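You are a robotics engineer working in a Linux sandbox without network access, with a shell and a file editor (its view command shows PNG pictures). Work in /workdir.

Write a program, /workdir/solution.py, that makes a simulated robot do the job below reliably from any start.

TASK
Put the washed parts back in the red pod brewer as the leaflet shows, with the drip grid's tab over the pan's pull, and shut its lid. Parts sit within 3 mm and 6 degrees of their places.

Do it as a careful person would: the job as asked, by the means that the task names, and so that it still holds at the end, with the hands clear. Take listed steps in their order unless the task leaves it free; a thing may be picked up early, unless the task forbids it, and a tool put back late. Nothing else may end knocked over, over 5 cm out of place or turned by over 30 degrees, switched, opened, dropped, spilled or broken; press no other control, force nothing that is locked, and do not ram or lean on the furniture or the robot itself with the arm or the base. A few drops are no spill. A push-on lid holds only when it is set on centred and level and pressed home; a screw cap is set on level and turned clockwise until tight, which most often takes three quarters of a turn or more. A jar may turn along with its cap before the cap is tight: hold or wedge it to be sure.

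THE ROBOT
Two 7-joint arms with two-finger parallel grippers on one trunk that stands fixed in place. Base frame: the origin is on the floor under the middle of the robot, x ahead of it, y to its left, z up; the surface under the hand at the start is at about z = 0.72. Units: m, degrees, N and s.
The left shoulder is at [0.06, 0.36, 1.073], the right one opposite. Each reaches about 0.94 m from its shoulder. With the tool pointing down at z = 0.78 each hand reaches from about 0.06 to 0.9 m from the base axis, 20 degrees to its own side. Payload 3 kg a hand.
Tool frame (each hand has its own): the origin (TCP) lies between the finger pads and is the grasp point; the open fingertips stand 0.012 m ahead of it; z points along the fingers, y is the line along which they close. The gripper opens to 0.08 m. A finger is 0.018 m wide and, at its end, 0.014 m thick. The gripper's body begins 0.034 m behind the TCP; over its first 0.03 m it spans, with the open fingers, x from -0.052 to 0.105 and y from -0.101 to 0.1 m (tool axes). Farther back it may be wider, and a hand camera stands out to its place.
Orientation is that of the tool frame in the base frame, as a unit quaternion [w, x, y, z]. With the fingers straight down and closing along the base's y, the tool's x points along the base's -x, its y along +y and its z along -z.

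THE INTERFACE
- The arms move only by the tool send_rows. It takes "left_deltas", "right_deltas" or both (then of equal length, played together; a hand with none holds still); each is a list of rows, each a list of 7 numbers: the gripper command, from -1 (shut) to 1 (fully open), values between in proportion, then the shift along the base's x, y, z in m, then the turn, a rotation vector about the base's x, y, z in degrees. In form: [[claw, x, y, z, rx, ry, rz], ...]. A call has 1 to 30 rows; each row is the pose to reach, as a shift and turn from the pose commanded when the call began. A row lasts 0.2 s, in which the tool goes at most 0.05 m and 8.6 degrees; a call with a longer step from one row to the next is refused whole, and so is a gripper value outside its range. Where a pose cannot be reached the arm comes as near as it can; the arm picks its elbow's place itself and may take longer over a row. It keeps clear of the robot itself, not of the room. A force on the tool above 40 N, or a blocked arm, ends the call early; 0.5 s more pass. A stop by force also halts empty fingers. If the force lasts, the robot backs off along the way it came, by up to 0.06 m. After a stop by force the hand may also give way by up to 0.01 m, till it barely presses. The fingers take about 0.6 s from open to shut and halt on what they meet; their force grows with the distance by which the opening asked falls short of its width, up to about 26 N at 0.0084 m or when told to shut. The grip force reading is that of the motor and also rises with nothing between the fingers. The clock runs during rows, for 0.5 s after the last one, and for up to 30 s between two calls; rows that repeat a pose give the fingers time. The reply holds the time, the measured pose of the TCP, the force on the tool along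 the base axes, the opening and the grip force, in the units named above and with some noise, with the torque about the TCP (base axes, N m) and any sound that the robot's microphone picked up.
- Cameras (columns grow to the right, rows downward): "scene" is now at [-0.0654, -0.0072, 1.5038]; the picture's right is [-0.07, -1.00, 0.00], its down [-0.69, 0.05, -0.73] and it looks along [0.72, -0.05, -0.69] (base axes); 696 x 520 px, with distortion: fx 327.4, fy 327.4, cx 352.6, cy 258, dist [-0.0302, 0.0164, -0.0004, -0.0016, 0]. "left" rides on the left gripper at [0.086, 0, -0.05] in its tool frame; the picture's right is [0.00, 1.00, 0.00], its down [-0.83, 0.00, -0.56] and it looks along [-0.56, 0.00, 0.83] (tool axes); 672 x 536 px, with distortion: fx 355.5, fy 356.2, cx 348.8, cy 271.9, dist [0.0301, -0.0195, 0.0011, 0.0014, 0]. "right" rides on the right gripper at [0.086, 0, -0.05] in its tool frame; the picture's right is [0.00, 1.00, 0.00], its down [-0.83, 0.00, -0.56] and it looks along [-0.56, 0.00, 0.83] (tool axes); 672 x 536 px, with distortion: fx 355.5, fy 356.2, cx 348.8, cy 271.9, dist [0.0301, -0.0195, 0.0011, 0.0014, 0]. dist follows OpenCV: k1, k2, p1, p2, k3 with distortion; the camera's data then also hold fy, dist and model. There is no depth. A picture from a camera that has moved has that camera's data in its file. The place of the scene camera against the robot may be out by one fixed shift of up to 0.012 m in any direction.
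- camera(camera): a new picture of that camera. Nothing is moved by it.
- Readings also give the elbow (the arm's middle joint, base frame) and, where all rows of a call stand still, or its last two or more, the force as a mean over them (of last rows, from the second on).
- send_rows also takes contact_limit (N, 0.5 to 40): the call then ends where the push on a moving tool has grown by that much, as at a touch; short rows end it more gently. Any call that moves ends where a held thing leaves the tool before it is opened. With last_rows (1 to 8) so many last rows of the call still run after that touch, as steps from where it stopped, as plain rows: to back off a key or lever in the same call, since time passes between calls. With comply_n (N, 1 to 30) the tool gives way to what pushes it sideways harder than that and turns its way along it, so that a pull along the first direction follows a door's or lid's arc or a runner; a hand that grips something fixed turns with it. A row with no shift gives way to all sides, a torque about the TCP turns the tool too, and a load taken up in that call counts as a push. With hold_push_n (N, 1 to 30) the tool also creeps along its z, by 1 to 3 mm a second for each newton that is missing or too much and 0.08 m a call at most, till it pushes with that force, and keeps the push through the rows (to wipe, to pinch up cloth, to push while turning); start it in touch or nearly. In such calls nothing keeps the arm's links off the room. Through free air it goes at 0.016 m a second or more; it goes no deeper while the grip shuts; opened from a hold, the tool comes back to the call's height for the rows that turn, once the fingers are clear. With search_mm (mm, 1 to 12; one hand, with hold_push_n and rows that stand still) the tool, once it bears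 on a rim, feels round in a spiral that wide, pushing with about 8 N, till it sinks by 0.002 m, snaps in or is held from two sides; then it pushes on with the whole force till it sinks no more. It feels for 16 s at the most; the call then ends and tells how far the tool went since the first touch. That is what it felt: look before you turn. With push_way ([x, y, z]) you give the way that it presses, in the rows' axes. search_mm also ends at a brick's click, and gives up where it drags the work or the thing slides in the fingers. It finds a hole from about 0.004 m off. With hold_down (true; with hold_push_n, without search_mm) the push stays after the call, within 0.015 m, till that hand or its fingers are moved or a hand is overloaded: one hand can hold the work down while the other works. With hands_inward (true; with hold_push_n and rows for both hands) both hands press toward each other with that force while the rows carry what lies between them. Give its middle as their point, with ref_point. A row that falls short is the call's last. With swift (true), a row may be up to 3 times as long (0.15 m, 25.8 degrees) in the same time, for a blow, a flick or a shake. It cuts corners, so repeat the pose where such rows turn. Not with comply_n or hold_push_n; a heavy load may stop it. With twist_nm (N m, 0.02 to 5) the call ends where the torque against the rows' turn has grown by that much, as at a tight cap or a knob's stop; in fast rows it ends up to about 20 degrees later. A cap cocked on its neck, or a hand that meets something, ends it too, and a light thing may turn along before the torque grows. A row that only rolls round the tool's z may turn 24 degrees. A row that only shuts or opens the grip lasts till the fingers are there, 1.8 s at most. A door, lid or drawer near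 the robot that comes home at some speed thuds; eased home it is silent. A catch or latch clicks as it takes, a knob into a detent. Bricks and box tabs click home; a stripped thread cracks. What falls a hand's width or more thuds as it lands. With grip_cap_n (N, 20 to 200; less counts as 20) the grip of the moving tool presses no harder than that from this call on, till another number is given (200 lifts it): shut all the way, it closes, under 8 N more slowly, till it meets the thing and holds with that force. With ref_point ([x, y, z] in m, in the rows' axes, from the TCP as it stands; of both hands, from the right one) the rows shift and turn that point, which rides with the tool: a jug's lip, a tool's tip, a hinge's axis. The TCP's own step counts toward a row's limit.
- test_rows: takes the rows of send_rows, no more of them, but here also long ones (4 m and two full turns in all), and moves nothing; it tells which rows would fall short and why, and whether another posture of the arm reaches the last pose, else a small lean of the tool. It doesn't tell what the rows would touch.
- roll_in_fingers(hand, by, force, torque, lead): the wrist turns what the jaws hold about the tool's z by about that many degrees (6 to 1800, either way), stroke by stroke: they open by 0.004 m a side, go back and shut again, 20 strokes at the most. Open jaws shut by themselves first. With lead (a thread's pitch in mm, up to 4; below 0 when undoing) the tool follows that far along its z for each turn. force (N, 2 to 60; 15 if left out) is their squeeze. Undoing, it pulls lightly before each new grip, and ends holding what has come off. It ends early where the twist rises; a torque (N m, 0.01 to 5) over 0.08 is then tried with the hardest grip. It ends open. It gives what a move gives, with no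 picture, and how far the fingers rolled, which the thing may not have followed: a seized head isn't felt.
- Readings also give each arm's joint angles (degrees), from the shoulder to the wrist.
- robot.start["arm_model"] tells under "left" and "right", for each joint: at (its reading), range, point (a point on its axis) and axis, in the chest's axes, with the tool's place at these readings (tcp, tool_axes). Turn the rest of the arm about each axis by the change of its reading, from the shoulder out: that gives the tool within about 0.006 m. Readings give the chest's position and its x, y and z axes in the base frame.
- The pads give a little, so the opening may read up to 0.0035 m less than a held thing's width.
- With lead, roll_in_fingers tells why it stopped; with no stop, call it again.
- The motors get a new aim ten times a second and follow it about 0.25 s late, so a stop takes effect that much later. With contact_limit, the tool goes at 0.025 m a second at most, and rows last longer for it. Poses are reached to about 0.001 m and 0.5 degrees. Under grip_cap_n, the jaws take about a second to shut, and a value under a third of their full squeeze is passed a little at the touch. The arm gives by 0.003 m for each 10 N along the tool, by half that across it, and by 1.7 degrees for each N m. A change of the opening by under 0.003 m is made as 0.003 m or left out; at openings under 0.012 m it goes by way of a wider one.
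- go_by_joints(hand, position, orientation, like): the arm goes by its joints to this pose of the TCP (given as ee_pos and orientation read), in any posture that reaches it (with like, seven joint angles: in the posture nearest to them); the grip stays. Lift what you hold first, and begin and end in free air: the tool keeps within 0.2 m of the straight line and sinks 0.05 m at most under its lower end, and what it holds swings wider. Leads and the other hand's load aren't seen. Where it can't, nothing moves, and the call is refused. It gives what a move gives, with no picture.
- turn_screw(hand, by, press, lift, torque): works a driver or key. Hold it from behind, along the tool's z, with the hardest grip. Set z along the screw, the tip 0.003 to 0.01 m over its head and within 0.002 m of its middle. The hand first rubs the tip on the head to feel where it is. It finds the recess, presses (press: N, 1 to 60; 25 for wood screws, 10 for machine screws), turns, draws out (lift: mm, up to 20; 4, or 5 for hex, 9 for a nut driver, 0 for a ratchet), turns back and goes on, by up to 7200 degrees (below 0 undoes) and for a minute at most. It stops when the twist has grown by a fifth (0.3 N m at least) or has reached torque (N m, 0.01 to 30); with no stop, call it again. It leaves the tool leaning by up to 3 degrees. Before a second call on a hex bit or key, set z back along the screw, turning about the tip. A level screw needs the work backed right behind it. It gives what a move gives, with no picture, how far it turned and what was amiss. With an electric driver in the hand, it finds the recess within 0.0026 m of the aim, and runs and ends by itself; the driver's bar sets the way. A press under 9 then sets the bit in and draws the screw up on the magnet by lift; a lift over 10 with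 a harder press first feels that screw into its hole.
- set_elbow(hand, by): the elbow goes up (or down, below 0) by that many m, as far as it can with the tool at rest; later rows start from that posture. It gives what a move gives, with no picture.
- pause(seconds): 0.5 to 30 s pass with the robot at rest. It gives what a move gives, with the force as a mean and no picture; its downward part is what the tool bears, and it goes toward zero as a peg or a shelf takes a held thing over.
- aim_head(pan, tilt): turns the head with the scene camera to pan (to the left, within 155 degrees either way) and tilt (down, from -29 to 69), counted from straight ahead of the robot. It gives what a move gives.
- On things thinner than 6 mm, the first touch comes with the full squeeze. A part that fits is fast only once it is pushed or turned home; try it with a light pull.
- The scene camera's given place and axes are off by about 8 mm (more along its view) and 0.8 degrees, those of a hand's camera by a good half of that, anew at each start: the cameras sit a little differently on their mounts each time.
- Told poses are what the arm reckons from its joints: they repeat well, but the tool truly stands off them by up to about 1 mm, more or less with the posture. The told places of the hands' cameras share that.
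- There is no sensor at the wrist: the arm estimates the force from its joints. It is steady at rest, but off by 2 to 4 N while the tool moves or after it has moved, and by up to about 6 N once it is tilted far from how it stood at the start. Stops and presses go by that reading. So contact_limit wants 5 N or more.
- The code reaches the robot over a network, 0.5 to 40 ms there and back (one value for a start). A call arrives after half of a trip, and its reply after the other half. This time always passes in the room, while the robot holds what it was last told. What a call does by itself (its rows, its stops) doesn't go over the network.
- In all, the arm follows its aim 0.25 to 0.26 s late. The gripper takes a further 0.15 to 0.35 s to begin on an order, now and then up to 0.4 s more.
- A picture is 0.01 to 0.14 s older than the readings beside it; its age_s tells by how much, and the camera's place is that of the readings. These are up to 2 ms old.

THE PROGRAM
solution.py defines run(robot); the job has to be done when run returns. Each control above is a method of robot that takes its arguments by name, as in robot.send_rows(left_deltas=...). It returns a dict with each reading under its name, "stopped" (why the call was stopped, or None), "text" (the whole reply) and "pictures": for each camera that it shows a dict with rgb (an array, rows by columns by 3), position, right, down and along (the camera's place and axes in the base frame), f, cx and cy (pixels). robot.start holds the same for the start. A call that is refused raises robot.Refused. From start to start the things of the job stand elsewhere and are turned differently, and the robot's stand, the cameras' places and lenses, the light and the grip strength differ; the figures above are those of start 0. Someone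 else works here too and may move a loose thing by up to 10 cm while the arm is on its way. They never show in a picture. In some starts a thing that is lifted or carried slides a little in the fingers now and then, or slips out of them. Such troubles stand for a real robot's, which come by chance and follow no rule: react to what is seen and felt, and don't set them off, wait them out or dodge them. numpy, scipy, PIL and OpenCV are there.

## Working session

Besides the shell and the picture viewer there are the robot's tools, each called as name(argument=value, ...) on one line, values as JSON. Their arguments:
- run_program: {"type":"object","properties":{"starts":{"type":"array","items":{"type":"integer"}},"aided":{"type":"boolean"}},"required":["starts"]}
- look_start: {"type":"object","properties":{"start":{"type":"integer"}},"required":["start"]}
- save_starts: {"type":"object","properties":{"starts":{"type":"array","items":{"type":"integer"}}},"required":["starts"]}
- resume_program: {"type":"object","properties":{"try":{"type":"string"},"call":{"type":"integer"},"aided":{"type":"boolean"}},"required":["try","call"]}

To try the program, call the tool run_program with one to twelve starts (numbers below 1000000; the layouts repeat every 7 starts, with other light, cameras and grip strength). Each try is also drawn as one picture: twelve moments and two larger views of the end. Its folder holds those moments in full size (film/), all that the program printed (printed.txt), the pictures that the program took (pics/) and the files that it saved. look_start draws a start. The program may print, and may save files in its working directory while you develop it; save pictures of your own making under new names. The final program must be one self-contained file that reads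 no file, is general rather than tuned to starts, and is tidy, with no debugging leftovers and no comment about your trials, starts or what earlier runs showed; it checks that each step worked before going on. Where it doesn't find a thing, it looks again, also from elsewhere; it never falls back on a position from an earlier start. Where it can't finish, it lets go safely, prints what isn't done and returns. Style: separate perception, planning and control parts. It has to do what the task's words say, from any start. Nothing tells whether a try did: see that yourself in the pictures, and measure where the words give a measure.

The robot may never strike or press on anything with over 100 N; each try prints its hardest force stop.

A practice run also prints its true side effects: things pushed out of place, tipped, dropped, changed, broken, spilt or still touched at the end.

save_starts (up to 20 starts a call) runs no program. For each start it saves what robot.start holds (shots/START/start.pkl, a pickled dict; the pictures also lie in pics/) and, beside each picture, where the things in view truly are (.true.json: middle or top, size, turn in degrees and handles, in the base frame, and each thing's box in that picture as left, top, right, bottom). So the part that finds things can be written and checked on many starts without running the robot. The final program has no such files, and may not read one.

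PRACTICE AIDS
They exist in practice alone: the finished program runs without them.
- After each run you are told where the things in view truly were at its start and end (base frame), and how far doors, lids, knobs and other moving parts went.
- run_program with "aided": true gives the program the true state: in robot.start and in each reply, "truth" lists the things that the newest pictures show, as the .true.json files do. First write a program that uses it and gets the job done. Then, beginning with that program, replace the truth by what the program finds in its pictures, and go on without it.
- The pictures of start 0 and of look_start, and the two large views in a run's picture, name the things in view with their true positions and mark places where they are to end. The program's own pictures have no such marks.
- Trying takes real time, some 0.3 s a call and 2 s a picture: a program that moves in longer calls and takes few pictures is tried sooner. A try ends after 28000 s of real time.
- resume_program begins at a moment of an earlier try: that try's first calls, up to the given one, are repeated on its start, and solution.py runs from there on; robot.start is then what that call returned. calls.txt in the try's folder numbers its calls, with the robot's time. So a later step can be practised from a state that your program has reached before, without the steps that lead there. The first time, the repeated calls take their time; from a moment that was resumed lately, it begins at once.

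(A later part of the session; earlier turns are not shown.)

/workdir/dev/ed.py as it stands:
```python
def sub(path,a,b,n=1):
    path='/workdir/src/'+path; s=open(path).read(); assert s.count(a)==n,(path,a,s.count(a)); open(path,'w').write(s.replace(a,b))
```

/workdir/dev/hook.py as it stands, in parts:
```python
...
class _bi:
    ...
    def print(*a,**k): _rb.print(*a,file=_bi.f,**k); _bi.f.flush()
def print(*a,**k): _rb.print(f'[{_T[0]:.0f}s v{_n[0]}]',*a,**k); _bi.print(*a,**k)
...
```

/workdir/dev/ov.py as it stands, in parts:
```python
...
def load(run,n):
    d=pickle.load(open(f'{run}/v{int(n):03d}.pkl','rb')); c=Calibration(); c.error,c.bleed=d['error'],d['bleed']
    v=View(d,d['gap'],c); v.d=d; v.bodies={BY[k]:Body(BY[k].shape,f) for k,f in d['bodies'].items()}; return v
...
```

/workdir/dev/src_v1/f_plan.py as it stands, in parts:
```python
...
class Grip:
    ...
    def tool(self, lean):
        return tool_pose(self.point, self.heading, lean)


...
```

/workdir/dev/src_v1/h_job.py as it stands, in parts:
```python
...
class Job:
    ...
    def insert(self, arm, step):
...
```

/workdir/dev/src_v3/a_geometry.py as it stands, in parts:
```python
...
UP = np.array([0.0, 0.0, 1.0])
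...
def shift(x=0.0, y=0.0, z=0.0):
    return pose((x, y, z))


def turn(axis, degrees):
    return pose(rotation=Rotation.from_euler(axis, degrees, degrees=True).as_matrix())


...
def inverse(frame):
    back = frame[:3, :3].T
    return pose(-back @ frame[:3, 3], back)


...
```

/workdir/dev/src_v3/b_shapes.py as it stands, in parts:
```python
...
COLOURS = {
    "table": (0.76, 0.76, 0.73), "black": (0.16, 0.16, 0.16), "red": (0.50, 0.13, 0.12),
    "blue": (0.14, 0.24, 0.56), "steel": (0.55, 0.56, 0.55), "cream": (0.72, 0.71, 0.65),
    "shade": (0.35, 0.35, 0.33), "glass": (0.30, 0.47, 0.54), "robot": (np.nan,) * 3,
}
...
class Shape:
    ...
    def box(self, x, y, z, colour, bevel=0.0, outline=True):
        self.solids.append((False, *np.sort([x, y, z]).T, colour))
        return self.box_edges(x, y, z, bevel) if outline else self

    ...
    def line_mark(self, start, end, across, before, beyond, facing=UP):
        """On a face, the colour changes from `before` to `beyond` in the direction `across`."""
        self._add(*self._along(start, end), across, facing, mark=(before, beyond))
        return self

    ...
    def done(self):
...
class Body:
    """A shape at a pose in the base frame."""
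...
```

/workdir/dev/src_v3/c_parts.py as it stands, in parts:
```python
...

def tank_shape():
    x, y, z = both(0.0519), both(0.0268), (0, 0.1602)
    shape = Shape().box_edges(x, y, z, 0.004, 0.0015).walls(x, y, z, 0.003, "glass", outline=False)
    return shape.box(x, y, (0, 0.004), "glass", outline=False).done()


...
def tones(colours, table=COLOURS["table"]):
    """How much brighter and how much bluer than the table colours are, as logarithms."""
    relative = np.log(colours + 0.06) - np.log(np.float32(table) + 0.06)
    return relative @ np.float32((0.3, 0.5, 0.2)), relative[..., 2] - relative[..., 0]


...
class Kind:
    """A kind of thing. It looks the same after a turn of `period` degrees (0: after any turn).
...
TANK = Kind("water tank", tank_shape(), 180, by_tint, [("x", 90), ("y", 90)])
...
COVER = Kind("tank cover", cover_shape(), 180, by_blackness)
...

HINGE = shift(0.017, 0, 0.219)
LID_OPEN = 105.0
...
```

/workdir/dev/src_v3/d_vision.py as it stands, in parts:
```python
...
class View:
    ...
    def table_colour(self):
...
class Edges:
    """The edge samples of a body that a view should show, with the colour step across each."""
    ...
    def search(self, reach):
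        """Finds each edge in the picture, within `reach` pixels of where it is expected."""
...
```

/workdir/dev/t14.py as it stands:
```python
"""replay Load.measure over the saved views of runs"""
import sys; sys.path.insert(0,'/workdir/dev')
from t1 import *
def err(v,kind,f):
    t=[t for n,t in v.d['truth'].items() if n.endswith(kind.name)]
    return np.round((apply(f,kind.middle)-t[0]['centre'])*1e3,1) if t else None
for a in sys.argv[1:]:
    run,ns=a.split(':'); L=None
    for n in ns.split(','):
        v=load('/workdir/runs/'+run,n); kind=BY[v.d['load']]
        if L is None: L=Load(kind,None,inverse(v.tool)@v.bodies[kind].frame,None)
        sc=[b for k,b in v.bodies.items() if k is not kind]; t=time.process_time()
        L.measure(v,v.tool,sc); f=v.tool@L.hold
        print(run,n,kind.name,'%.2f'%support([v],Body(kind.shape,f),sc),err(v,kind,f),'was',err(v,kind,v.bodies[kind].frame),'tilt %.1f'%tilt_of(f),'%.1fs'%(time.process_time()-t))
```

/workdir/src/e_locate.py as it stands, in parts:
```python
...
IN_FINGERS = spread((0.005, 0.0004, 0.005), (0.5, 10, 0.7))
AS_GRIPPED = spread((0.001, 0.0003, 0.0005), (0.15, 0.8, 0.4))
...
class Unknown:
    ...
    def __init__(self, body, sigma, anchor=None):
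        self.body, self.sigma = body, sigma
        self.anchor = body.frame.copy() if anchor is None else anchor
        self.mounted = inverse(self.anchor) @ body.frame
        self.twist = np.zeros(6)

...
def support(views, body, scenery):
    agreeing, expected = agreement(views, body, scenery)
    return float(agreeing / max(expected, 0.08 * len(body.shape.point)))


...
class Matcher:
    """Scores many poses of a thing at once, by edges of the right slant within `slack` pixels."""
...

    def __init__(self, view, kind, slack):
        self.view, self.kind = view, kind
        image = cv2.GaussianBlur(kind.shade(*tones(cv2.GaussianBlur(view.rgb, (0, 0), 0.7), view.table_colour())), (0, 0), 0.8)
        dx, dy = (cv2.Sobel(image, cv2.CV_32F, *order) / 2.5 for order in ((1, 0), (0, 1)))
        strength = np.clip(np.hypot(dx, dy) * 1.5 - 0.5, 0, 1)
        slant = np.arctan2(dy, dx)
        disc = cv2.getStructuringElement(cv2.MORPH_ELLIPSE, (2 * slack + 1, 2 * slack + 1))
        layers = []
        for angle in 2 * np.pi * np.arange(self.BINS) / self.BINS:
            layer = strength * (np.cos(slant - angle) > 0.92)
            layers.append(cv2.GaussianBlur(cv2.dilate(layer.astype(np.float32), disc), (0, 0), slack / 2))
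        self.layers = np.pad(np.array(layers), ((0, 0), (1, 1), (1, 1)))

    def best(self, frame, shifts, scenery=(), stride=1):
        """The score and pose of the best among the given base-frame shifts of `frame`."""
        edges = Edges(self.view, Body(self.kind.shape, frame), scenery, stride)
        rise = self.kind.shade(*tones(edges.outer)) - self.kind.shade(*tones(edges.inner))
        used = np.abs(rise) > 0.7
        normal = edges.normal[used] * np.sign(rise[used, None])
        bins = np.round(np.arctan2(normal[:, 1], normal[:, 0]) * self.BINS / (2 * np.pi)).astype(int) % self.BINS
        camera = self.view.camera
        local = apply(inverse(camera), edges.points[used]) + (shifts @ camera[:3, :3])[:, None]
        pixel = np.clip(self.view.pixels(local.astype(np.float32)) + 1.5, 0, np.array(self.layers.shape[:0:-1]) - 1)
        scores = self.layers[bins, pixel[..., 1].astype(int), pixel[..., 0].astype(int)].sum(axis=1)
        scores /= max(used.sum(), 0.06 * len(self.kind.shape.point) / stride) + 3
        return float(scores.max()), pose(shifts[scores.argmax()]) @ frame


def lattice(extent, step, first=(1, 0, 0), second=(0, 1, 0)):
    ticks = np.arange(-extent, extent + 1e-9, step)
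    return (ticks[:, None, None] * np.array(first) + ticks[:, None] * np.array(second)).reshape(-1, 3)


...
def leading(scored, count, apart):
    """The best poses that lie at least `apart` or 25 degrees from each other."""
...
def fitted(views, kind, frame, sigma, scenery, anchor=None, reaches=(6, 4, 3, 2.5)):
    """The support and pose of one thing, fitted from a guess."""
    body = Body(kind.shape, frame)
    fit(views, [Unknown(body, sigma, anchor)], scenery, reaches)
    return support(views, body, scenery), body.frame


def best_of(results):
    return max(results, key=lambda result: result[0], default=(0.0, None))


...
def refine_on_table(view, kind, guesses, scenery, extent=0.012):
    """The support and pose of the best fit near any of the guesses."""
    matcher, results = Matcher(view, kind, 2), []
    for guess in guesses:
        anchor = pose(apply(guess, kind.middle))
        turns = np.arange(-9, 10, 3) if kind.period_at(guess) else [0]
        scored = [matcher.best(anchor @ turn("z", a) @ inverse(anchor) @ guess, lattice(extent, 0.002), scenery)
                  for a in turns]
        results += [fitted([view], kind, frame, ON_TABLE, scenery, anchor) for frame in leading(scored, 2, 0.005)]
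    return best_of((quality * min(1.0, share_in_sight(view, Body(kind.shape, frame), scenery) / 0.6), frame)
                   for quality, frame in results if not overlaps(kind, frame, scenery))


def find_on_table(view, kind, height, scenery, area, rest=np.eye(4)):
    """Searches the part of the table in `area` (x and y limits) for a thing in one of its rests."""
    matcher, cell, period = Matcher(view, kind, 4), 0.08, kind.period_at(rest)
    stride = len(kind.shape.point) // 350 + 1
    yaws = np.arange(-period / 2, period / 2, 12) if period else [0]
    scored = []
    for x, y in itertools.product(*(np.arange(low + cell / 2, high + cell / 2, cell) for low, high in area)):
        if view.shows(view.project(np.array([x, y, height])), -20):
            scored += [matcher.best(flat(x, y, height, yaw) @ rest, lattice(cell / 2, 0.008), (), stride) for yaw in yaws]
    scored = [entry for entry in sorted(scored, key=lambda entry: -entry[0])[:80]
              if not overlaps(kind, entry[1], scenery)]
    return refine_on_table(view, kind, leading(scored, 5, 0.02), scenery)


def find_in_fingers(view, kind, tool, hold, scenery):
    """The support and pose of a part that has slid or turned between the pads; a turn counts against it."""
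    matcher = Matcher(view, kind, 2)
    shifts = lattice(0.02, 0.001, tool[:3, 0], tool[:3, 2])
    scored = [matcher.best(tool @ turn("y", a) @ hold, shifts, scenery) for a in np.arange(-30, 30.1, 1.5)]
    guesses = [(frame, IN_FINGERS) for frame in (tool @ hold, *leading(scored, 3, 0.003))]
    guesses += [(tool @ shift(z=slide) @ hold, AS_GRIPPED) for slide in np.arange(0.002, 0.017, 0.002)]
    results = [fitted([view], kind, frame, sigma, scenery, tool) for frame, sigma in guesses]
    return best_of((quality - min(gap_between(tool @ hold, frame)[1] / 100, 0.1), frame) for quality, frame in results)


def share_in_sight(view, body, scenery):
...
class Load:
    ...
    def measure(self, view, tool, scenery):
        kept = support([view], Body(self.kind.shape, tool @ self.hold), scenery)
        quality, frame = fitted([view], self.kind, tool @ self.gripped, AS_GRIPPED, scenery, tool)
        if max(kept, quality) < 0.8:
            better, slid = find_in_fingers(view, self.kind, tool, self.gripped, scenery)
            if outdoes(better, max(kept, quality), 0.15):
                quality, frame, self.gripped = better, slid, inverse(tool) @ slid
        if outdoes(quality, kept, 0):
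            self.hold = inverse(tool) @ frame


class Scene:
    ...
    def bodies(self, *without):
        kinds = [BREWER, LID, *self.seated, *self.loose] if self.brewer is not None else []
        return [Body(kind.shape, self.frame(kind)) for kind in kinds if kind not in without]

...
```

View /workdir/dev/m.png

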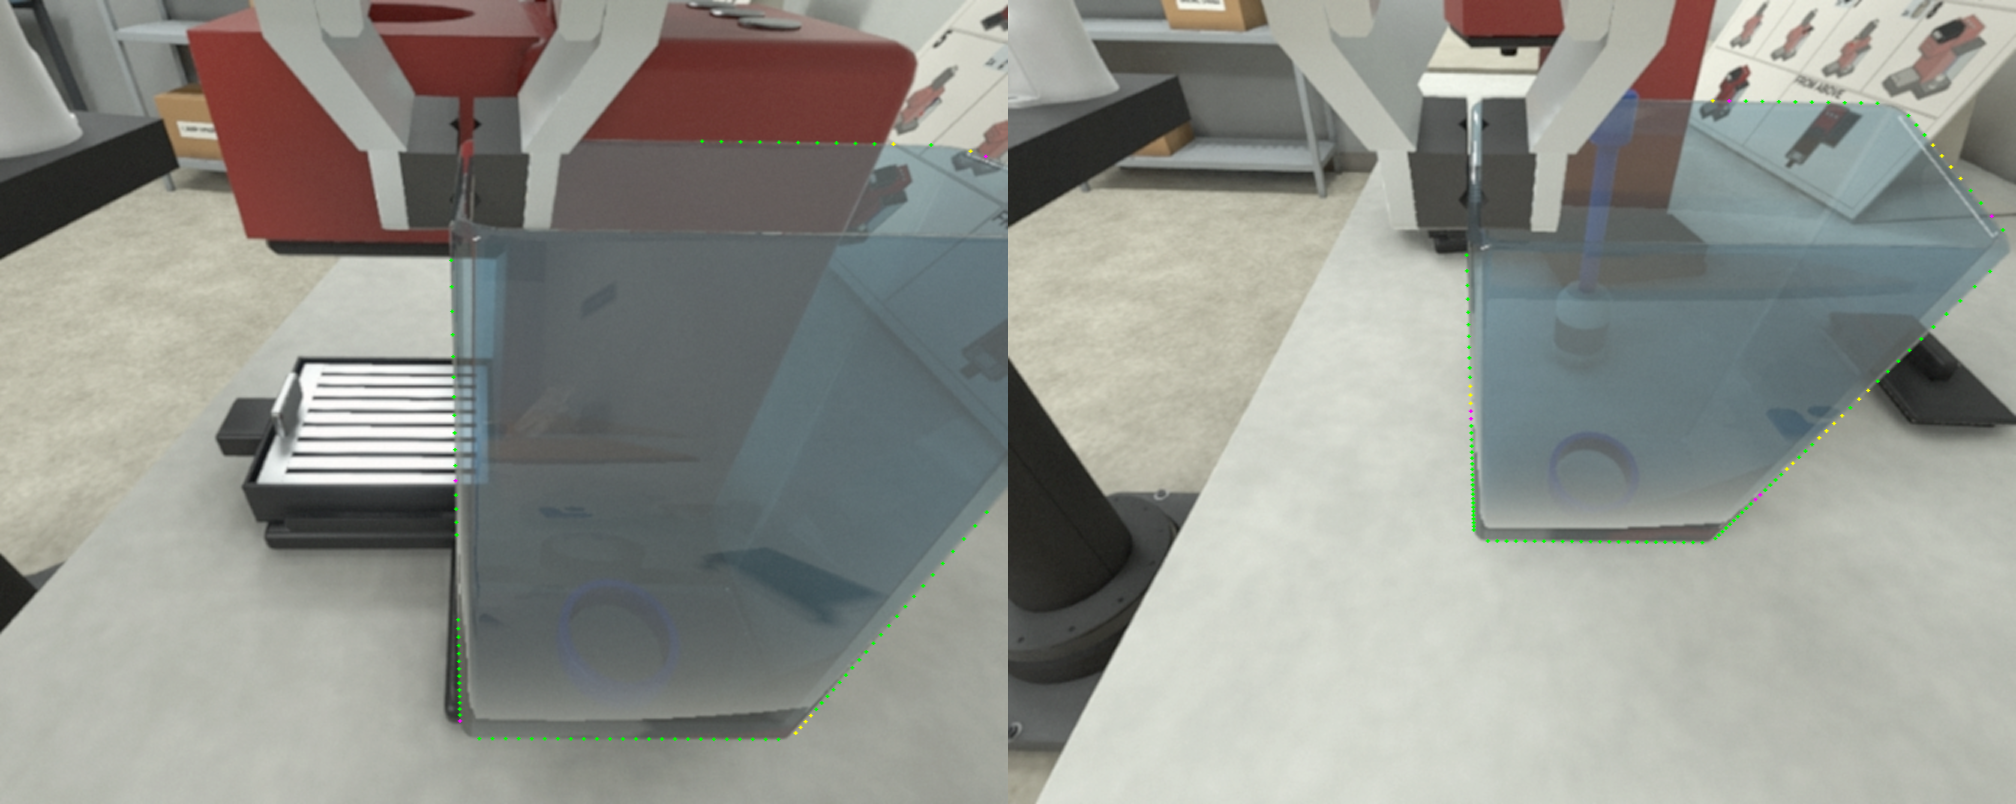

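```bash
cd /workdir; python3 - <<'E'
import sys; sys.path.insert(0,'/workdir/dev')
from ed import sub
sub('e_locate.py','''    def __init__(self, view, kind, slack):
        self.view, self.kind = view, kind
        image = cv2.GaussianBlur(kind.shade(*tones(cv2.GaussianBlur(view.rgb, (0, 0), 0.7), view.table_colour())), (0, 0), 0.8)
''','''    def __init__(self, view, kind, shade, slack):
        self.view, self.kind, self.shade = view, kind, shade
        image = cv2.GaussianBlur(shade(*tones(cv2.GaussianBlur(view.rgb, (0, 0), 0.7), view.table_colour())), (0, 0), 0.8)
''')
sub('e_locate.py','rise = self.kind.shade(*tones(edges.outer)) - self.kind.shade(*tones(edges.inner))','rise = self.shade(*tones(edges.outer)) - self.shade(*tones(edges.inner))')
sub('e_locate.py','matcher, results = Matcher(view, kind, 2), []','matcher, results = Matcher(view, kind, kind.shade, 2), []')
sub('e_locate.py','matcher, cell, period = Matcher(view, kind, 4), 0.08','matcher, cell, period = Matcher(view, kind, kind.shade, 4), 0.08')
sub('e_locate.py','''    matcher = Matcher(view, kind, 2)
    shifts = lattice(0.02, 0.001, tool[:3, 0], tool[:3, 2])
    scored = [matcher.best(tool @ turn("y", a) @ hold, shifts, scenery) for a in np.arange(-30, 30.1, 1.5)]
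    guesses = [(frame, IN_FINGERS) for frame in (tool @ hold, *leading(scored, 3, 0.003))]
    guesses += [(tool @ shift(z=slide) @ hold, AS_GRIPPED) for slide in np.arange(0.002, 0.017, 0.002)]
''','''    shifts = lattice(0.018, 0.001, tool[:3, 0], tool[:3, 2]) + 0.008 * tool[:3, 2]
    guesses = [(tool @ shift(z=slide) @ hold, AS_GRIPPED) for slide in np.arange(0.002, 0.017, 0.002)]
    guesses.append((tool @ hold, IN_FINGERS))
    for shade in dict.fromkeys((kind.shade, by_greyness)):
        matcher = Matcher(view, kind, shade, 2)
        scored = [matcher.best(tool @ turn("y", a) @ hold, shifts, scenery) for a in np.arange(-30, 30.1, 1.5)]
        guesses += [(frame, IN_FINGERS) for frame in leading(scored, 4, 0.003)]
''')
E
python3 dev/t14.py 023_start32:33,35,37 023_start32:35 022_start21:50,51,52 022_start24:43,44,45,46,49 ; grep -E 'held' runs/022_start15/log.txt | grep -B0 -E 'held 0\.[0-7]' | cut -c1-200 | head -20;  grep -E 'held' runs/023_start35/log.txt | grep -B0 -E 'held 0\.[0-6]' | cut -c1-200 | head
```

```text
023_start32 33 water tank 0.88 [-2.3  5.  -1.5] was [-3.8 13.8 13.8] tilt 3.0 1.4s
023_start32 35 water tank 0.80 [-0.9  0.2  0. ] was [ -0.1 -37.6  17.2] tilt 15.0 1.4s
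023_start32 37 water tank 0.70 [-1.4  1.2 -2.8] was [ -2.  -37.4  12.2] tilt 15.5 1.7s
023_start32 35 water tank 0.82 [-0.9  0.2  0. ] was [ -0.1 -37.6  17.2] tilt 15.1 1.3s
022_start21 50 tank cover 0.60 [-0.3  0.7 -0.9] was [-0.8  1.5 -2.8] tilt 0.0 1.3s
022_start21 51 tank cover 0.69 [-0.7  0.1 -1.4] was [-1.2  0.9 -3.2] tilt 0.0 1.3s
022_start21 52 tank cover 0.70 [-0.2  0.8 -0.5] was [-0.7  1.6 -2.4] tilt 0.0 1.3s
022_start24 43 tank cover 0.61 [-1.4  0.3 -0.1] was [-1.7 -0.9 -0.8] tilt 0.0 1.3s
022_start24 44 tank cover 0.58 [-1.3  0.9 -0. ] was [-1.6 -0.3 -0.7] tilt 0.0 1.3s
022_start24 45 tank cover 0.58 [-1.3  0.9 -0.2] was [-1.6 -0.3 -0.9] tilt 0.0 1.3s
022_start24 46 tank cover 0.46 [-0.7  0.6 -0.3] was [-1.1 -0.7 -1. ] tilt 0.0 1.3s
022_start24 49 tank cover 0.73 [-1.7 -0.4 -0.5] was [-1.9 -0.4 -1.1] tilt 0.0 1.3s
[v33 t=193] (brewer 0.73 [ 0.5 -0.2  0.5]) held 0.20 hold [ 0.1 -0.  -0.2  0.1  0.   0.2] at [ 0.7  0.4 30.2  0.1  0.1  0.2] ERR [ 0.6  3.  10.5] tilt 0.2/1
[v34 t=195] (brewer 0.63 [-0.   0.2 -0.2]) held 0.20 hold [ 0.1 -0.  -0.2  0.1  0.   0.2] at [-0.3  0.5 17.8  0.3  0.   0.2] ERR [ 0.5  3.2 10. ] tilt 0.3/1
[v35 t=197] (brewer 0.57 [ 0.  0. -0.]) held 0.71 hold [ 1.4  0.1 -0.6  0.1 -0.2  0.7] at [-0.2 -0.8 10.5  0.4  0.2 -0.2] ERR [-0.4  1.8 10.7] tilt 0.0/1
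[v36 t=199] (brewer 0.64 [ 0.  -0.1 -0.2]) held 0.29 hold [ 1.4  0.1 -0.6  0.1 -0.2  0.7] at [-1.  -1.6 17.4  0.3  0.1 -0.6] ERR [-0.4  1.2 10.4] tilt 0.0/1
[v37 t=200] (brewer 0.63 [ 0.1 -0.1  0.2]) held 0.33 hold [ 1.4  0.1 -0.6  0.1 -0.2  0.7] at [ 0.  -1.2 18.1 -0.2  0.2 -0.1] ERR [-0.   1.  10.3] tilt 0.0/1
[v38 t=202] (brewer 0.65 [-0.1 -0.   0.1]) held 0.40 hold [ 1.4  0.1 -0.6  0.1 -0.2  0.7] at [-0.1 -0.7 17.6 -0.3  0.2 -0.2] ERR [-0.2  0.6  9.8] tilt 0.0/1
[v39 t=204] (brewer 0.65 [0.4 0.1 0. ]) held 0.48 hold [ 1.4  0.1 -0.6  0.1 -0.2  0.7] at [ 0.1 -0.4 18.1 -0.4  0.  -0.1] ERR [ 0.2  1.2 10.4] tilt 0.0/0
--
[v41 t=208] (brewer 0.68 [0.2 0.1 0.2]) held 0.70 hold [ 1.   0.3 10.7  0.2 -0.5  0.8] at [ 0.3  3.9  7.6  0.3  0.1 -0. ] ERR [0.8 4.9 0.1] tilt 0.0/0
[v42 t=210] (brewer 0.71 [-0.2 -0.3  0.2]) held 0.58 hold [ 1.   0.3 10.7  0.2 -0.5  0.8] at [ 0.9  1.1 17.1  0.5  0.2 -0.3] ERR [-0.3  5.2 -0.3] tilt 0.0/1
[v43 t=212] (brewer 0.71 [ 0.2  0.1 -0.1]) held 0.71 hold [ 0.7  0.2 10.8  0.4 -0.7  1.1] at [ 1.   0.8 18.2  0.3  0.2 -0.2] ERR [ 0.   5.3 -0.3] tilt 0.0/0
[v44 t=214] (brewer 0.71 [-0.1  0.2  0.2]) held 0.66 hold [ 0.7  0.2 10.7  0.3 -0.7  1. ] at [ 1.1 -0.4 17.8  0.2  0.2 -0.1] ERR [-0.1  5.4 -0.5] tilt 0.0/0
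[v45 t=216] (brewer 0.67 [ 0.1 -0.2 -0.3]) held 0.74 hold [ 0.7  0.2 10.8  0.3 -0.8  1.2] at [ 1.6 -0.3 13.2 -0.2 -0.2 -0.3] ERR [ 0.1  4.9 -0.4] tilt 0.0/1
[v46 t=218] (brewer 0.71 [-0.2 -0.1 -0.1]) held 0.71 hold [ 0.6  0.2 10.8  0.4 -0.7  1.2] at [ 0.9 -0.5 18.2  0.6  0.2 -0.3] ERR [ 0.6  5.5 -0.5] tilt 0.0/0
[v47 t=219] (brewer 0.68 [0.1 0.2 0.1]) held 0.69 hold [ 0.6  0.2 10.8  0.4 -0.7  1.2] at [-0.5  0.2 17.4 -0.2 -0.1  0.1] ERR [ 0.1  5.6 -0.3] tilt 0.0/0
[v48 t=221] (brewer 0.67 [ 0.1 -0.1 -0. ]) held 0.69 hold [ 0.7  0.1 10.7  0.4 -0.8  1.2] at [-1.5  0.2 18.5 -0.1 -0.1  0.2] ERR [ 0.1  5.5 -1.1] tilt 0.0/0
[v49 t=223] (brewer 0.63 [-0.3  0.   0. ]) held 0.72 hold [ 0.7  0.2 10.8  0.4 -0.8  1.2] at [-1.3 -0.  13.2  0.  -0.1  0.2] ERR [ 0.1  5.2 -0.4] tilt 0.0/0
[v50 t=225] (brewer 0.67 [ 0.2  0.1 -0.1]) held 0.70 hold [ 0.7  0.1 10.7  0.4 -0.8  1.2] at [-1.4 -0.  18.4 -0.1 -0.1  0.2] ERR [ 0.2  5.5 -0.3] tilt 0.0/0
[v51 t=227] (brewer 0.68 [ 0.1 -0.2 -0. ]) held 0.72 hold [ 0.7  0.2 10.7  0.3 -0.7  1.1] at [-0.6  1.  17.7 -0.2 -0.1  0.2] ERR [ 0.1  5.3 -1. ] tilt 0.0/0
[v52 t=228] (brewer 0.66 [-0.   0.1 -0.2]) held 0.69 hold [ 0.7  0.2 10.7  0.3 -0.7  1.1] at [ 0.3  0.6 13.1 -0.2 -0.  -0.2] ERR [ 0.2  5.  -0.8] tilt 0.0/0
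[v40 t=230] (brewer 0.69 [-0.5 -0.7  0.2]) held 0.21 hold [ 0.1  0.   0.6 -0.1  0.2  0.2] at [-0.3 -0.5 30.5  0.  -0.1  0. ] ERR [ 0.3 -3.2  0. ] tilt 0.0/0
[v41 t=232] (brewer 0.62 [-0.2 -0.1 -0.1]) held 0.67 hold [-1.2 -0.   0.8 -0.1  0.4 -0.1] at [ 0.6  1.1 17.8 -0.2 -0.2  0.3] ERR [-0.4 -1.2  0.2] tilt 0.0/0
[v42 t=234] (brewer 0.63 [-0.1  0.1  0.3]) held 0.65 hold [-1.2 -0.   0.8 -0.1  0.4 -0.1] at [ 0.3 -0.  18.  -0.2 -0.2  0.3] ERR [-0.6 -1.3  0.7] tilt 0.0/0
[v43 t=236] (brewer 0.60 [ 0.1 -0.2 -0. ]) held 0.50 hold [-1.2 -0.   0.8 -0.1  0.4 -0.1] at [-0.2 -0.8 -0.3 -0.3 -0.1 -0.2] ERR [-0.7 -1.2  0.4] tilt 0.0/0
--
[v50 t=278] (brewer 0.41 [0. 0. 0.]) held 0.00 hold [ 0.5  0.2 -0.5 -0.1 -0.7 -0. ] at [ 0.6  0.7  5.7  0.2 -0.1  0.2] ERR [-0.2 -2.1  0.4] tilt 0.0/1
--
[v58 t=345] (brewer 0.71 [ 0.5 -0.6  0.1]) held 0.68 hold [-2.5 -0.   0.1 -0.1 -0.7 -0.4] at [-1.1  0.7 24.5  0.6 -0.2 -0.2] ERR [-0.6 -1.5  1.1] tilt 0.4/0
[v59 t=347] (brewer 0.59 [ 0.1  0.1 -0.1]) held 0.56 hold [-2.5 -0.   0.1 -0.1 -0.7 -0.4] at [-0.1  0.1 11.8  0.1 -0.1  0.4] ERR [-0.6 -1.4  0.4] tilt 0.0/0
[v60 t=349] (brewer 0.53 [ 0.   0.2 -0.3]) held 0.69 hold [-2.3 -0.   0.1 -0.1 -0.2 -0.4] at [ 0.1 -0.4  0.5 -0.3  0.  -0.1] ERR [-0.3 -1.6  0.8] tilt 0.0/0
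```

```bash
cd /workdir; python3 - <<'E'
import sys; sys.path.insert(0,'/workdir/dev')
from ed import sub
sub('b_shapes.py','"glass": (0.30, 0.47, 0.54), "robot": (np.nan,) * 3,','"glass": (0.30, 0.47, 0.54), "pane": (0.47, 0.57, 0.60),\n    "robot": (np.nan,) * 3,')
sub('c_parts.py','''    return shape.box(x, y, (0, 0.004), "glass", outline=False).done()
''','''    for side in y:
        shape.line_mark((-0.048, side, 0.1597), (0.048, side, 0.1597), UP, "glass", "pane", (0, np.sign(side), 0))
    return shape.box(x, y, (0, 0.004), "glass", outline=False).done()
''')
E
cat > dev/x1.py <<'E'
import sys; sys.path.insert(0,'/workdir/dev')
from t1 import *
ims=[]
for run in sorted(glob.glob('/workdir/runs/023_start3[0-9]')):
    out=[]
    for f in sorted(glob.glob(run+'/v*.pkl')):
        n=int(f[-7:-4]); v=load(run,n)
        if TANK not in v.bodies or v.d['side']!='right': continue
        if COVER.name in v.d['seated']: break
        sc=[b for k,b in v.bodies.items() if k is not TANK]
        e=Edges(v,v.bodies[TANK],sc).search(4)
        m=np.isclose(e.inner,COLOURS['glass']).all(axis=1)
        if m.sum()>5 and (v.d['load']==TANK.name or TANK.name in v.d['seated'] and n%2==0 or v.d['load'] is None and v.tool[2,3]<1): 
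            g=fitted([v],TANK,v.bodies[TANK].frame,AS_GRIPPED,sc,v.tool)[1]; e=Edges(v,Body(TANK.shape,g),sc).search(3); m=np.isclose(e.inner,COLOURS['glass']).all(axis=1)
            ok=e.found&(abs(e.offset)<1)
            out.append(f"{n}{'H' if v.d['load']==TANK.name else 'S' if TANK.name in v.d['seated'] else 'L'} {ok[m].sum()}/{m.sum()} {np.median(e.offset[m&e.found]) if (m&e.found).any() else 9:.1f} ({ok[~m].mean():.2f})")
    print(run[-7:],' | '.join(out))
E
python3 dev/x1.py
```

```text
start30 32L 0/24 2.1 (0.79) | 33L 20/24 0.6 (0.78) | 34H 7/7 0.1 (0.85) | 35H 7/7 0.1 (0.84) | 36H 7/7 0.1 (0.84) | 37H 6/7 0.2 (0.83) | 38S 4/24 1.9 (0.82) | 39S 5/7 0.4 (0.51) | 40S 4/8 0.5 (0.64) | 42S 12/24 0.1 (0.68) | 44S 8/24 -0.4 (0.79) | 46S 7/24 0.2 (0.75) | 50S 3/24 -1.6 (0.93) | 52S 15/24 0.1 (0.63) | 54S 18/24 -0.0 (0.86) | 56S 22/24 -0.1 (0.86)
start31 28L 0/24 2.2 (0.85) | 29L 8/24 1.3 (0.91) | 30H 7/7 0.1 (0.83) | 31H 7/7 0.1 (0.85) | 32H 7/7 0.1 (0.84) | 33H 5/7 0.1 (0.82) | 34S 6/24 0.6 (0.85) | 35S 2/6 1.0 (0.72) | 36S 3/7 0.7 (0.83) | 38S 10/24 0.2 (0.66) | 40S 3/8 0.5 (0.73) | 41S 9/24 -0.2 (0.75) | 44S 14/24 0.2 (0.56) | 46S 13/24 -0.1 (0.60)
start32 31L 23/24 0.2 (0.59) | 32L 7/24 1.4 (0.93) | 33H 1/10 0.4 (0.29) | 35H 2/9 0.1 (0.21) | 37H 1/9 0.5 (0.06) | 39H 1/9 -0.1 (0.20) | 41H 1/10 -0.1 (0.05) | 42L 0/24 9.0 (0.14) | 43L 0/24 3.0 (0.92) | 44L 12/24 0.8 (0.88) | 45H 9/10 0.1 (0.92) | 46H 10/10 -0.1 (0.93) | 47H 9/10 -0.0 (0.89) | 48S 6/24 0.1 (0.81) | 49S 11/13 0.3 (0.79) | 50S 13/13 0.5 (0.86) | 52S 6/24 0.7 (0.50) | 54S 8/24 -0.2 (0.59) | 56S 8/24 0.1 (0.64) | 60S 0/14 9.0 (0.74) | 62S 7/24 0.3 (0.52) | 64S 20/24 -0.1 (0.52)
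start33 32L 22/24 0.4 (0.64) | 33L 14/24 0.6 (0.91) | 34H 8/8 0.1 (0.70) | 35H 8/8 -0.0 (0.77) | 36H 7/8 0.3 (0.73) | 37S 8/24 2.4 (0.60) | 38S 7/8 0.3 (0.78) | 39S 8/8 0.3 (0.86) | 40S 6/24 0.1 (0.52) | 42S 13/24 0.1 (0.48) | 44S 6/8 0.4 (0.60) | 45S 9/24 -0.2 (0.68) | 48S 12/24 0.4 (0.57) | 50S 22/24 0.0 (0.71)
start34 33L 6/24 1.5 (0.83) | 34L 13/24 0.8 (0.85) | 35H 6/6 0.1 (0.80) | 36H 6/6 -0.0 (0.85) | 37H 6/6 0.1 (0.81) | 38S 7/24 0.6 (0.78) | 39S 2/7 0.9 (0.93) | 42S 4/24 0.5 (0.54) | 44S 1/8 1.2 (0.59) | 45S 6/24 0.7 (0.58) | 48S 19/24 0.3 (0.55) | 50S 20/24 0.1 (0.68)
start35 38L 8/24 1.1 (0.74) | 39L 12/24 0.7 (0.90) | 40H 6/6 0.0 (0.64) | 41H 6/6 0.0 (0.67) | 42H 6/6 -0.0 (0.68) | 43H 6/6 0.1 (0.58) | 44S 10/24 0.1 (0.68) | 45S 21/21 0.2 (0.83) | 46S 23/23 0.1 (0.87) | 48S 15/24 -0.1 (0.45) | 50S 4/8 0.7 (0.60) | 51S 2/24 -1.2 (0.66) | 58S 7/24 -0.1 (0.63) | 60S 24/24 -0.0 (0.66)
start36 31L 10/24 1.1 (0.66) | 32L 12/23 1.0 (0.87) | 33H 6/6 0.1 (0.73) | 34H 6/6 0.0 (0.82) | 35H 6/6 0.1 (0.83) | 36S 2/24 2.1 (0.74) | 37S 15/24 0.4 (0.89) | 38S 17/24 0.3 (0.88) | 40S 10/24 0.0 (0.68) | 42S 5/16 0.5 (0.77) | 43S 8/24 -0.2 (0.73) | 46S 8/24 0.9 (0.60) | 48S 23/24 -0.0 (0.79)
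start37 32L 2/24 2.9 (1.00) | 33L 16/24 0.7 (0.78) | 34H 7/7 0.0 (0.86) | 35H 7/7 0.0 (0.89) | 36H 7/7 0.3 (0.87) | 37S 3/24 2.2 (0.80) | 38S 3/7 0.3 (0.67) | 39S 4/6 0.6 (0.76) | 40S 12/24 0.0 (0.73) | 42S 6/24 0.1 (0.81) | 44S 6/24 0.2 (0.77) | 48S 5/24 -1.2 (0.94) | 50S 5/24 1.8 (0.82) | 52S 24/24 -0.0 (0.93)
start38 30L 3/24 2.6 (0.81) | 31L 9/24 1.8 (0.89) | 32H 6/7 0.0 (0.92) | 33H 7/7 0.0 (0.91) | 34H 5/7 -0.0 (0.91) | 35S 7/24 1.0 (0.79) | 36S 1/6 0.7 (0.71) | 38S 8/24 0.1 (0.69) | 40S 10/24 -0.3 (0.79) | 42S 4/24 1.5 (0.77) | 52S 4/24 0.4 (0.55)
start39 38L 23/24 0.2 (0.71) | 39L 4/23 1.9 (0.92) | 43S 8/23 0.5 (0.74) | 44S 10/10 0.1 (0.76) | 45S 9/11 0.5 (0.86) | 46S 6/24 -0.3 (0.56) | 48S 0/24 1.4 (0.52) | 50S 0/24 -1.5 (0.55) | 58S 0/18 9.0 (0.74) | 60S 11/24 -0.0 (0.44) | 62S 21/24 -0.1 (0.38)
```

```bash
cd /workdir; python3 - <<'E'
import sys; sys.path.insert(0,'/workdir/dev')
from ed import sub
sub('c_parts.py','''def tank_shape():
''','''def tank_shape(with_rim=False):
''')
sub('c_parts.py','''    for side in y:
''','''    shape.spacing = 0.0015
    for side in y if with_rim else ():
''')
sub('c_parts.py','''HINGE = shift(''','''# From the hand that holds it, the tank's near rim shows clearly as well.
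HELD_TANK = Kind("water tank", tank_shape(with_rim=True), 180, by_tint)

HINGE = shift(''')
sub('e_locate.py','''        kept = support([view], Body(self.kind.shape, tool @ self.hold), scenery)
        quality, frame = fitted([view], self.kind, tool @ self.gripped, AS_GRIPPED, scenery, tool)
''','''        kind = HELD_TANK if self.kind is TANK else self.kind
        kept = support([view], Body(kind.shape, tool @ self.hold), scenery)
        quality, frame = fitted([view], kind, tool @ self.gripped, AS_GRIPPED, scenery, tool)
''')
sub('e_locate.py','find_in_fingers(view, self.kind, tool, self.gripped, scenery)','find_in_fingers(view, kind, tool, self.gripped, scenery)')
E
python3 dev/t14.py 023_start32:33,35,37 022_start15:33,34,35,36,40,41,42,45 023_start35:40,41,42,43 023_start33:34,35,36 023_start30:34,35,36
```

```text
023_start32 33 water tank 0.81 [-2.3  4.5 -1.4] was [-3.8 13.8 13.8] tilt 3.1 1.7s
023_start32 35 water tank 0.80 [-0.8  0.9 -0.1] was [ -0.1 -37.6  17.2] tilt 14.5 1.7s
023_start32 37 water tank 0.73 [-1.5  0.4 -0.4] was [ -2.  -37.4  12.2] tilt 14.9 2.0s
022_start15 33 water tank 0.87 [-0.   0.8  0.7] was [ 0.6  3.  10.5] tilt 0.0 1.4s
022_start15 34 water tank 0.81 [-0.2  1.2  0.1] was [ 0.5  3.2 10. ] tilt 0.0 0.0s
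022_start15 35 water tank 0.84 [-0.7  1.3  0.9] was [-0.   3.3 10.7] tilt 0.0 0.0s
022_start15 36 water tank 0.78 [-0.6  1.1  0.8] was [-0.4  1.2 10.4] tilt 0.0 1.5s
022_start15 40 water tank 0.81 [-0.2  0.7  0.6] was [ 0.2  1.4 10.4] tilt 0.0 1.4s
022_start15 41 water tank 0.90 [0.2 0.8 1. ] was [0.8 4.9 0.1] tilt 0.0 0.0s
022_start15 42 water tank 0.85 [-0.8  1.2  0.7] was [-0.3  5.2 -0.3] tilt 0.0 0.0s
022_start15 45 water tank 0.90 [-0.7  0.6  0.7] was [ 0.1  4.9 -0.2] tilt 0.3 0.0s
023_start35 40 water tank 0.64 [ 0.  -1.9  0.1] was [ 0.3 -3.2  0. ] tilt 0.0 1.4s
023_start35 41 water tank 0.67 [-0.5 -1.2  0.1] was [-0.2 -2.5  0.1] tilt 0.0 1.4s
023_start35 42 water tank 0.66 [-0.6 -1.2  0.7] was [-0.6 -1.3  0.7] tilt 0.0 1.4s
023_start35 43 water tank 0.56 [-0.5 -0.9  0.8] was [-0.7 -1.2  0.4] tilt 0.0 1.3s
023_start33 34 water tank 0.70 [-0.5 -0.7 -0.4] was [ 0.  -2.3 -0.6] tilt 0.0 1.4s
023_start33 35 water tank 0.76 [ 0.2 -0.9 -0.2] was [ 0.3 -0.9 -0.4] tilt 0.0 0.0s
023_start33 36 water tank 0.72 [-0.4 -1.2  0. ] was [-0.5 -1.5 -0.1] tilt 0.0 1.4s
023_start30 34 water tank 0.86 [ 0.9  0.7 -0.7] was [ 0.9  0.7 -0.7] tilt 0.3 0.0s
023_start30 35 water tank 0.85 [ 0.4  0.8 -0.4] was [ 0.4  0.8 -0.4] tilt 0.0 0.0s
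023_start30 36 water tank 0.82 [ 0.5  0.2 -0.7] was [ 0.5  0.1 -1.2] tilt 0.0 0.0s
```

```bash
cd /workdir; python3 - <<'E'
import sys; sys.path.insert(0,'/workdir/dev')
from ed import sub
sub('e_locate.py','''    results = [fitted([view], kind, frame, sigma, scenery, tool) for frame, sigma in guesses]
''','''    results = [fitted([view], kind, frame, sigma, scenery, tool) for frame, sigma in guesses]
    likeliest = inverse(tool) @ best_of(results)[1]
    results += [fitted([view], kind, tool @ turn("y", a) @ likeliest, IN_FINGERS, scenery, tool) for a in (-4, -2, 2, 4)]
''')
E
python3 dev/t14.py 023_start32:33,35,37 022_start15:33,36,40 023_start35:40,41,42,43 022_start24:43,44,45,46,49
```

```text
023_start32 33 water tank 0.91 [-1.5  0.8 -0.3] was [-3.8 13.8 13.8] tilt 3.6 1.7s
023_start32 35 water tank 0.00 [ -0.4 -50.8   3. ] was [ -0.1 -37.6  17.2] tilt 3.2 1.7s
023_start32 37 water tank 0.00 [ -2.5 -50.7  -1.9] was [ -2.  -37.4  12.2] tilt 3.6 1.7s
022_start15 33 water tank 0.87 [-0.   0.8  0.7] was [ 0.6  3.  10.5] tilt 0.0 1.5s
022_start15 36 water tank 0.78 [-0.6  1.1  0.8] was [-0.4  1.2 10.4] tilt 0.0 1.6s
022_start15 40 water tank 0.81 [-0.2  0.7  0.6] was [ 0.2  1.4 10.4] tilt 0.0 1.6s
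023_start35 40 water tank 0.64 [ 0.  -1.9  0.1] was [ 0.3 -3.2  0. ] tilt 0.0 1.5s
023_start35 41 water tank 0.67 [-0.5 -1.2  0.1] was [-0.2 -2.5  0.1] tilt 0.0 1.4s
023_start35 42 water tank 0.66 [-0.6 -1.2  0.7] was [-0.6 -1.3  0.7] tilt 0.0 1.4s
023_start35 43 water tank 0.56 [-0.5 -0.9  0.8] was [-0.7 -1.2  0.4] tilt 0.0 1.3s
022_start24 43 tank cover 0.61 [-1.4  0.3 -0.1] was [-1.7 -0.9 -0.8] tilt 0.0 1.4s
022_start24 44 tank cover 0.58 [-1.3  0.9 -0. ] was [-1.6 -0.3 -0.7] tilt 0.0 1.4s
022_start24 45 tank cover 0.58 [-1.3  0.9 -0.2] was [-1.6 -0.3 -0.9] tilt 0.0 1.4s
022_start24 46 tank cover 0.46 [-0.7  0.6 -0.3] was [-1.1 -0.7 -1. ] tilt 0.0 1.3s
022_start24 49 tank cover 0.73 [-1.7 -0.4 -0.5] was [-1.9 -0.4 -1.1] tilt 0.0 1.3s
```

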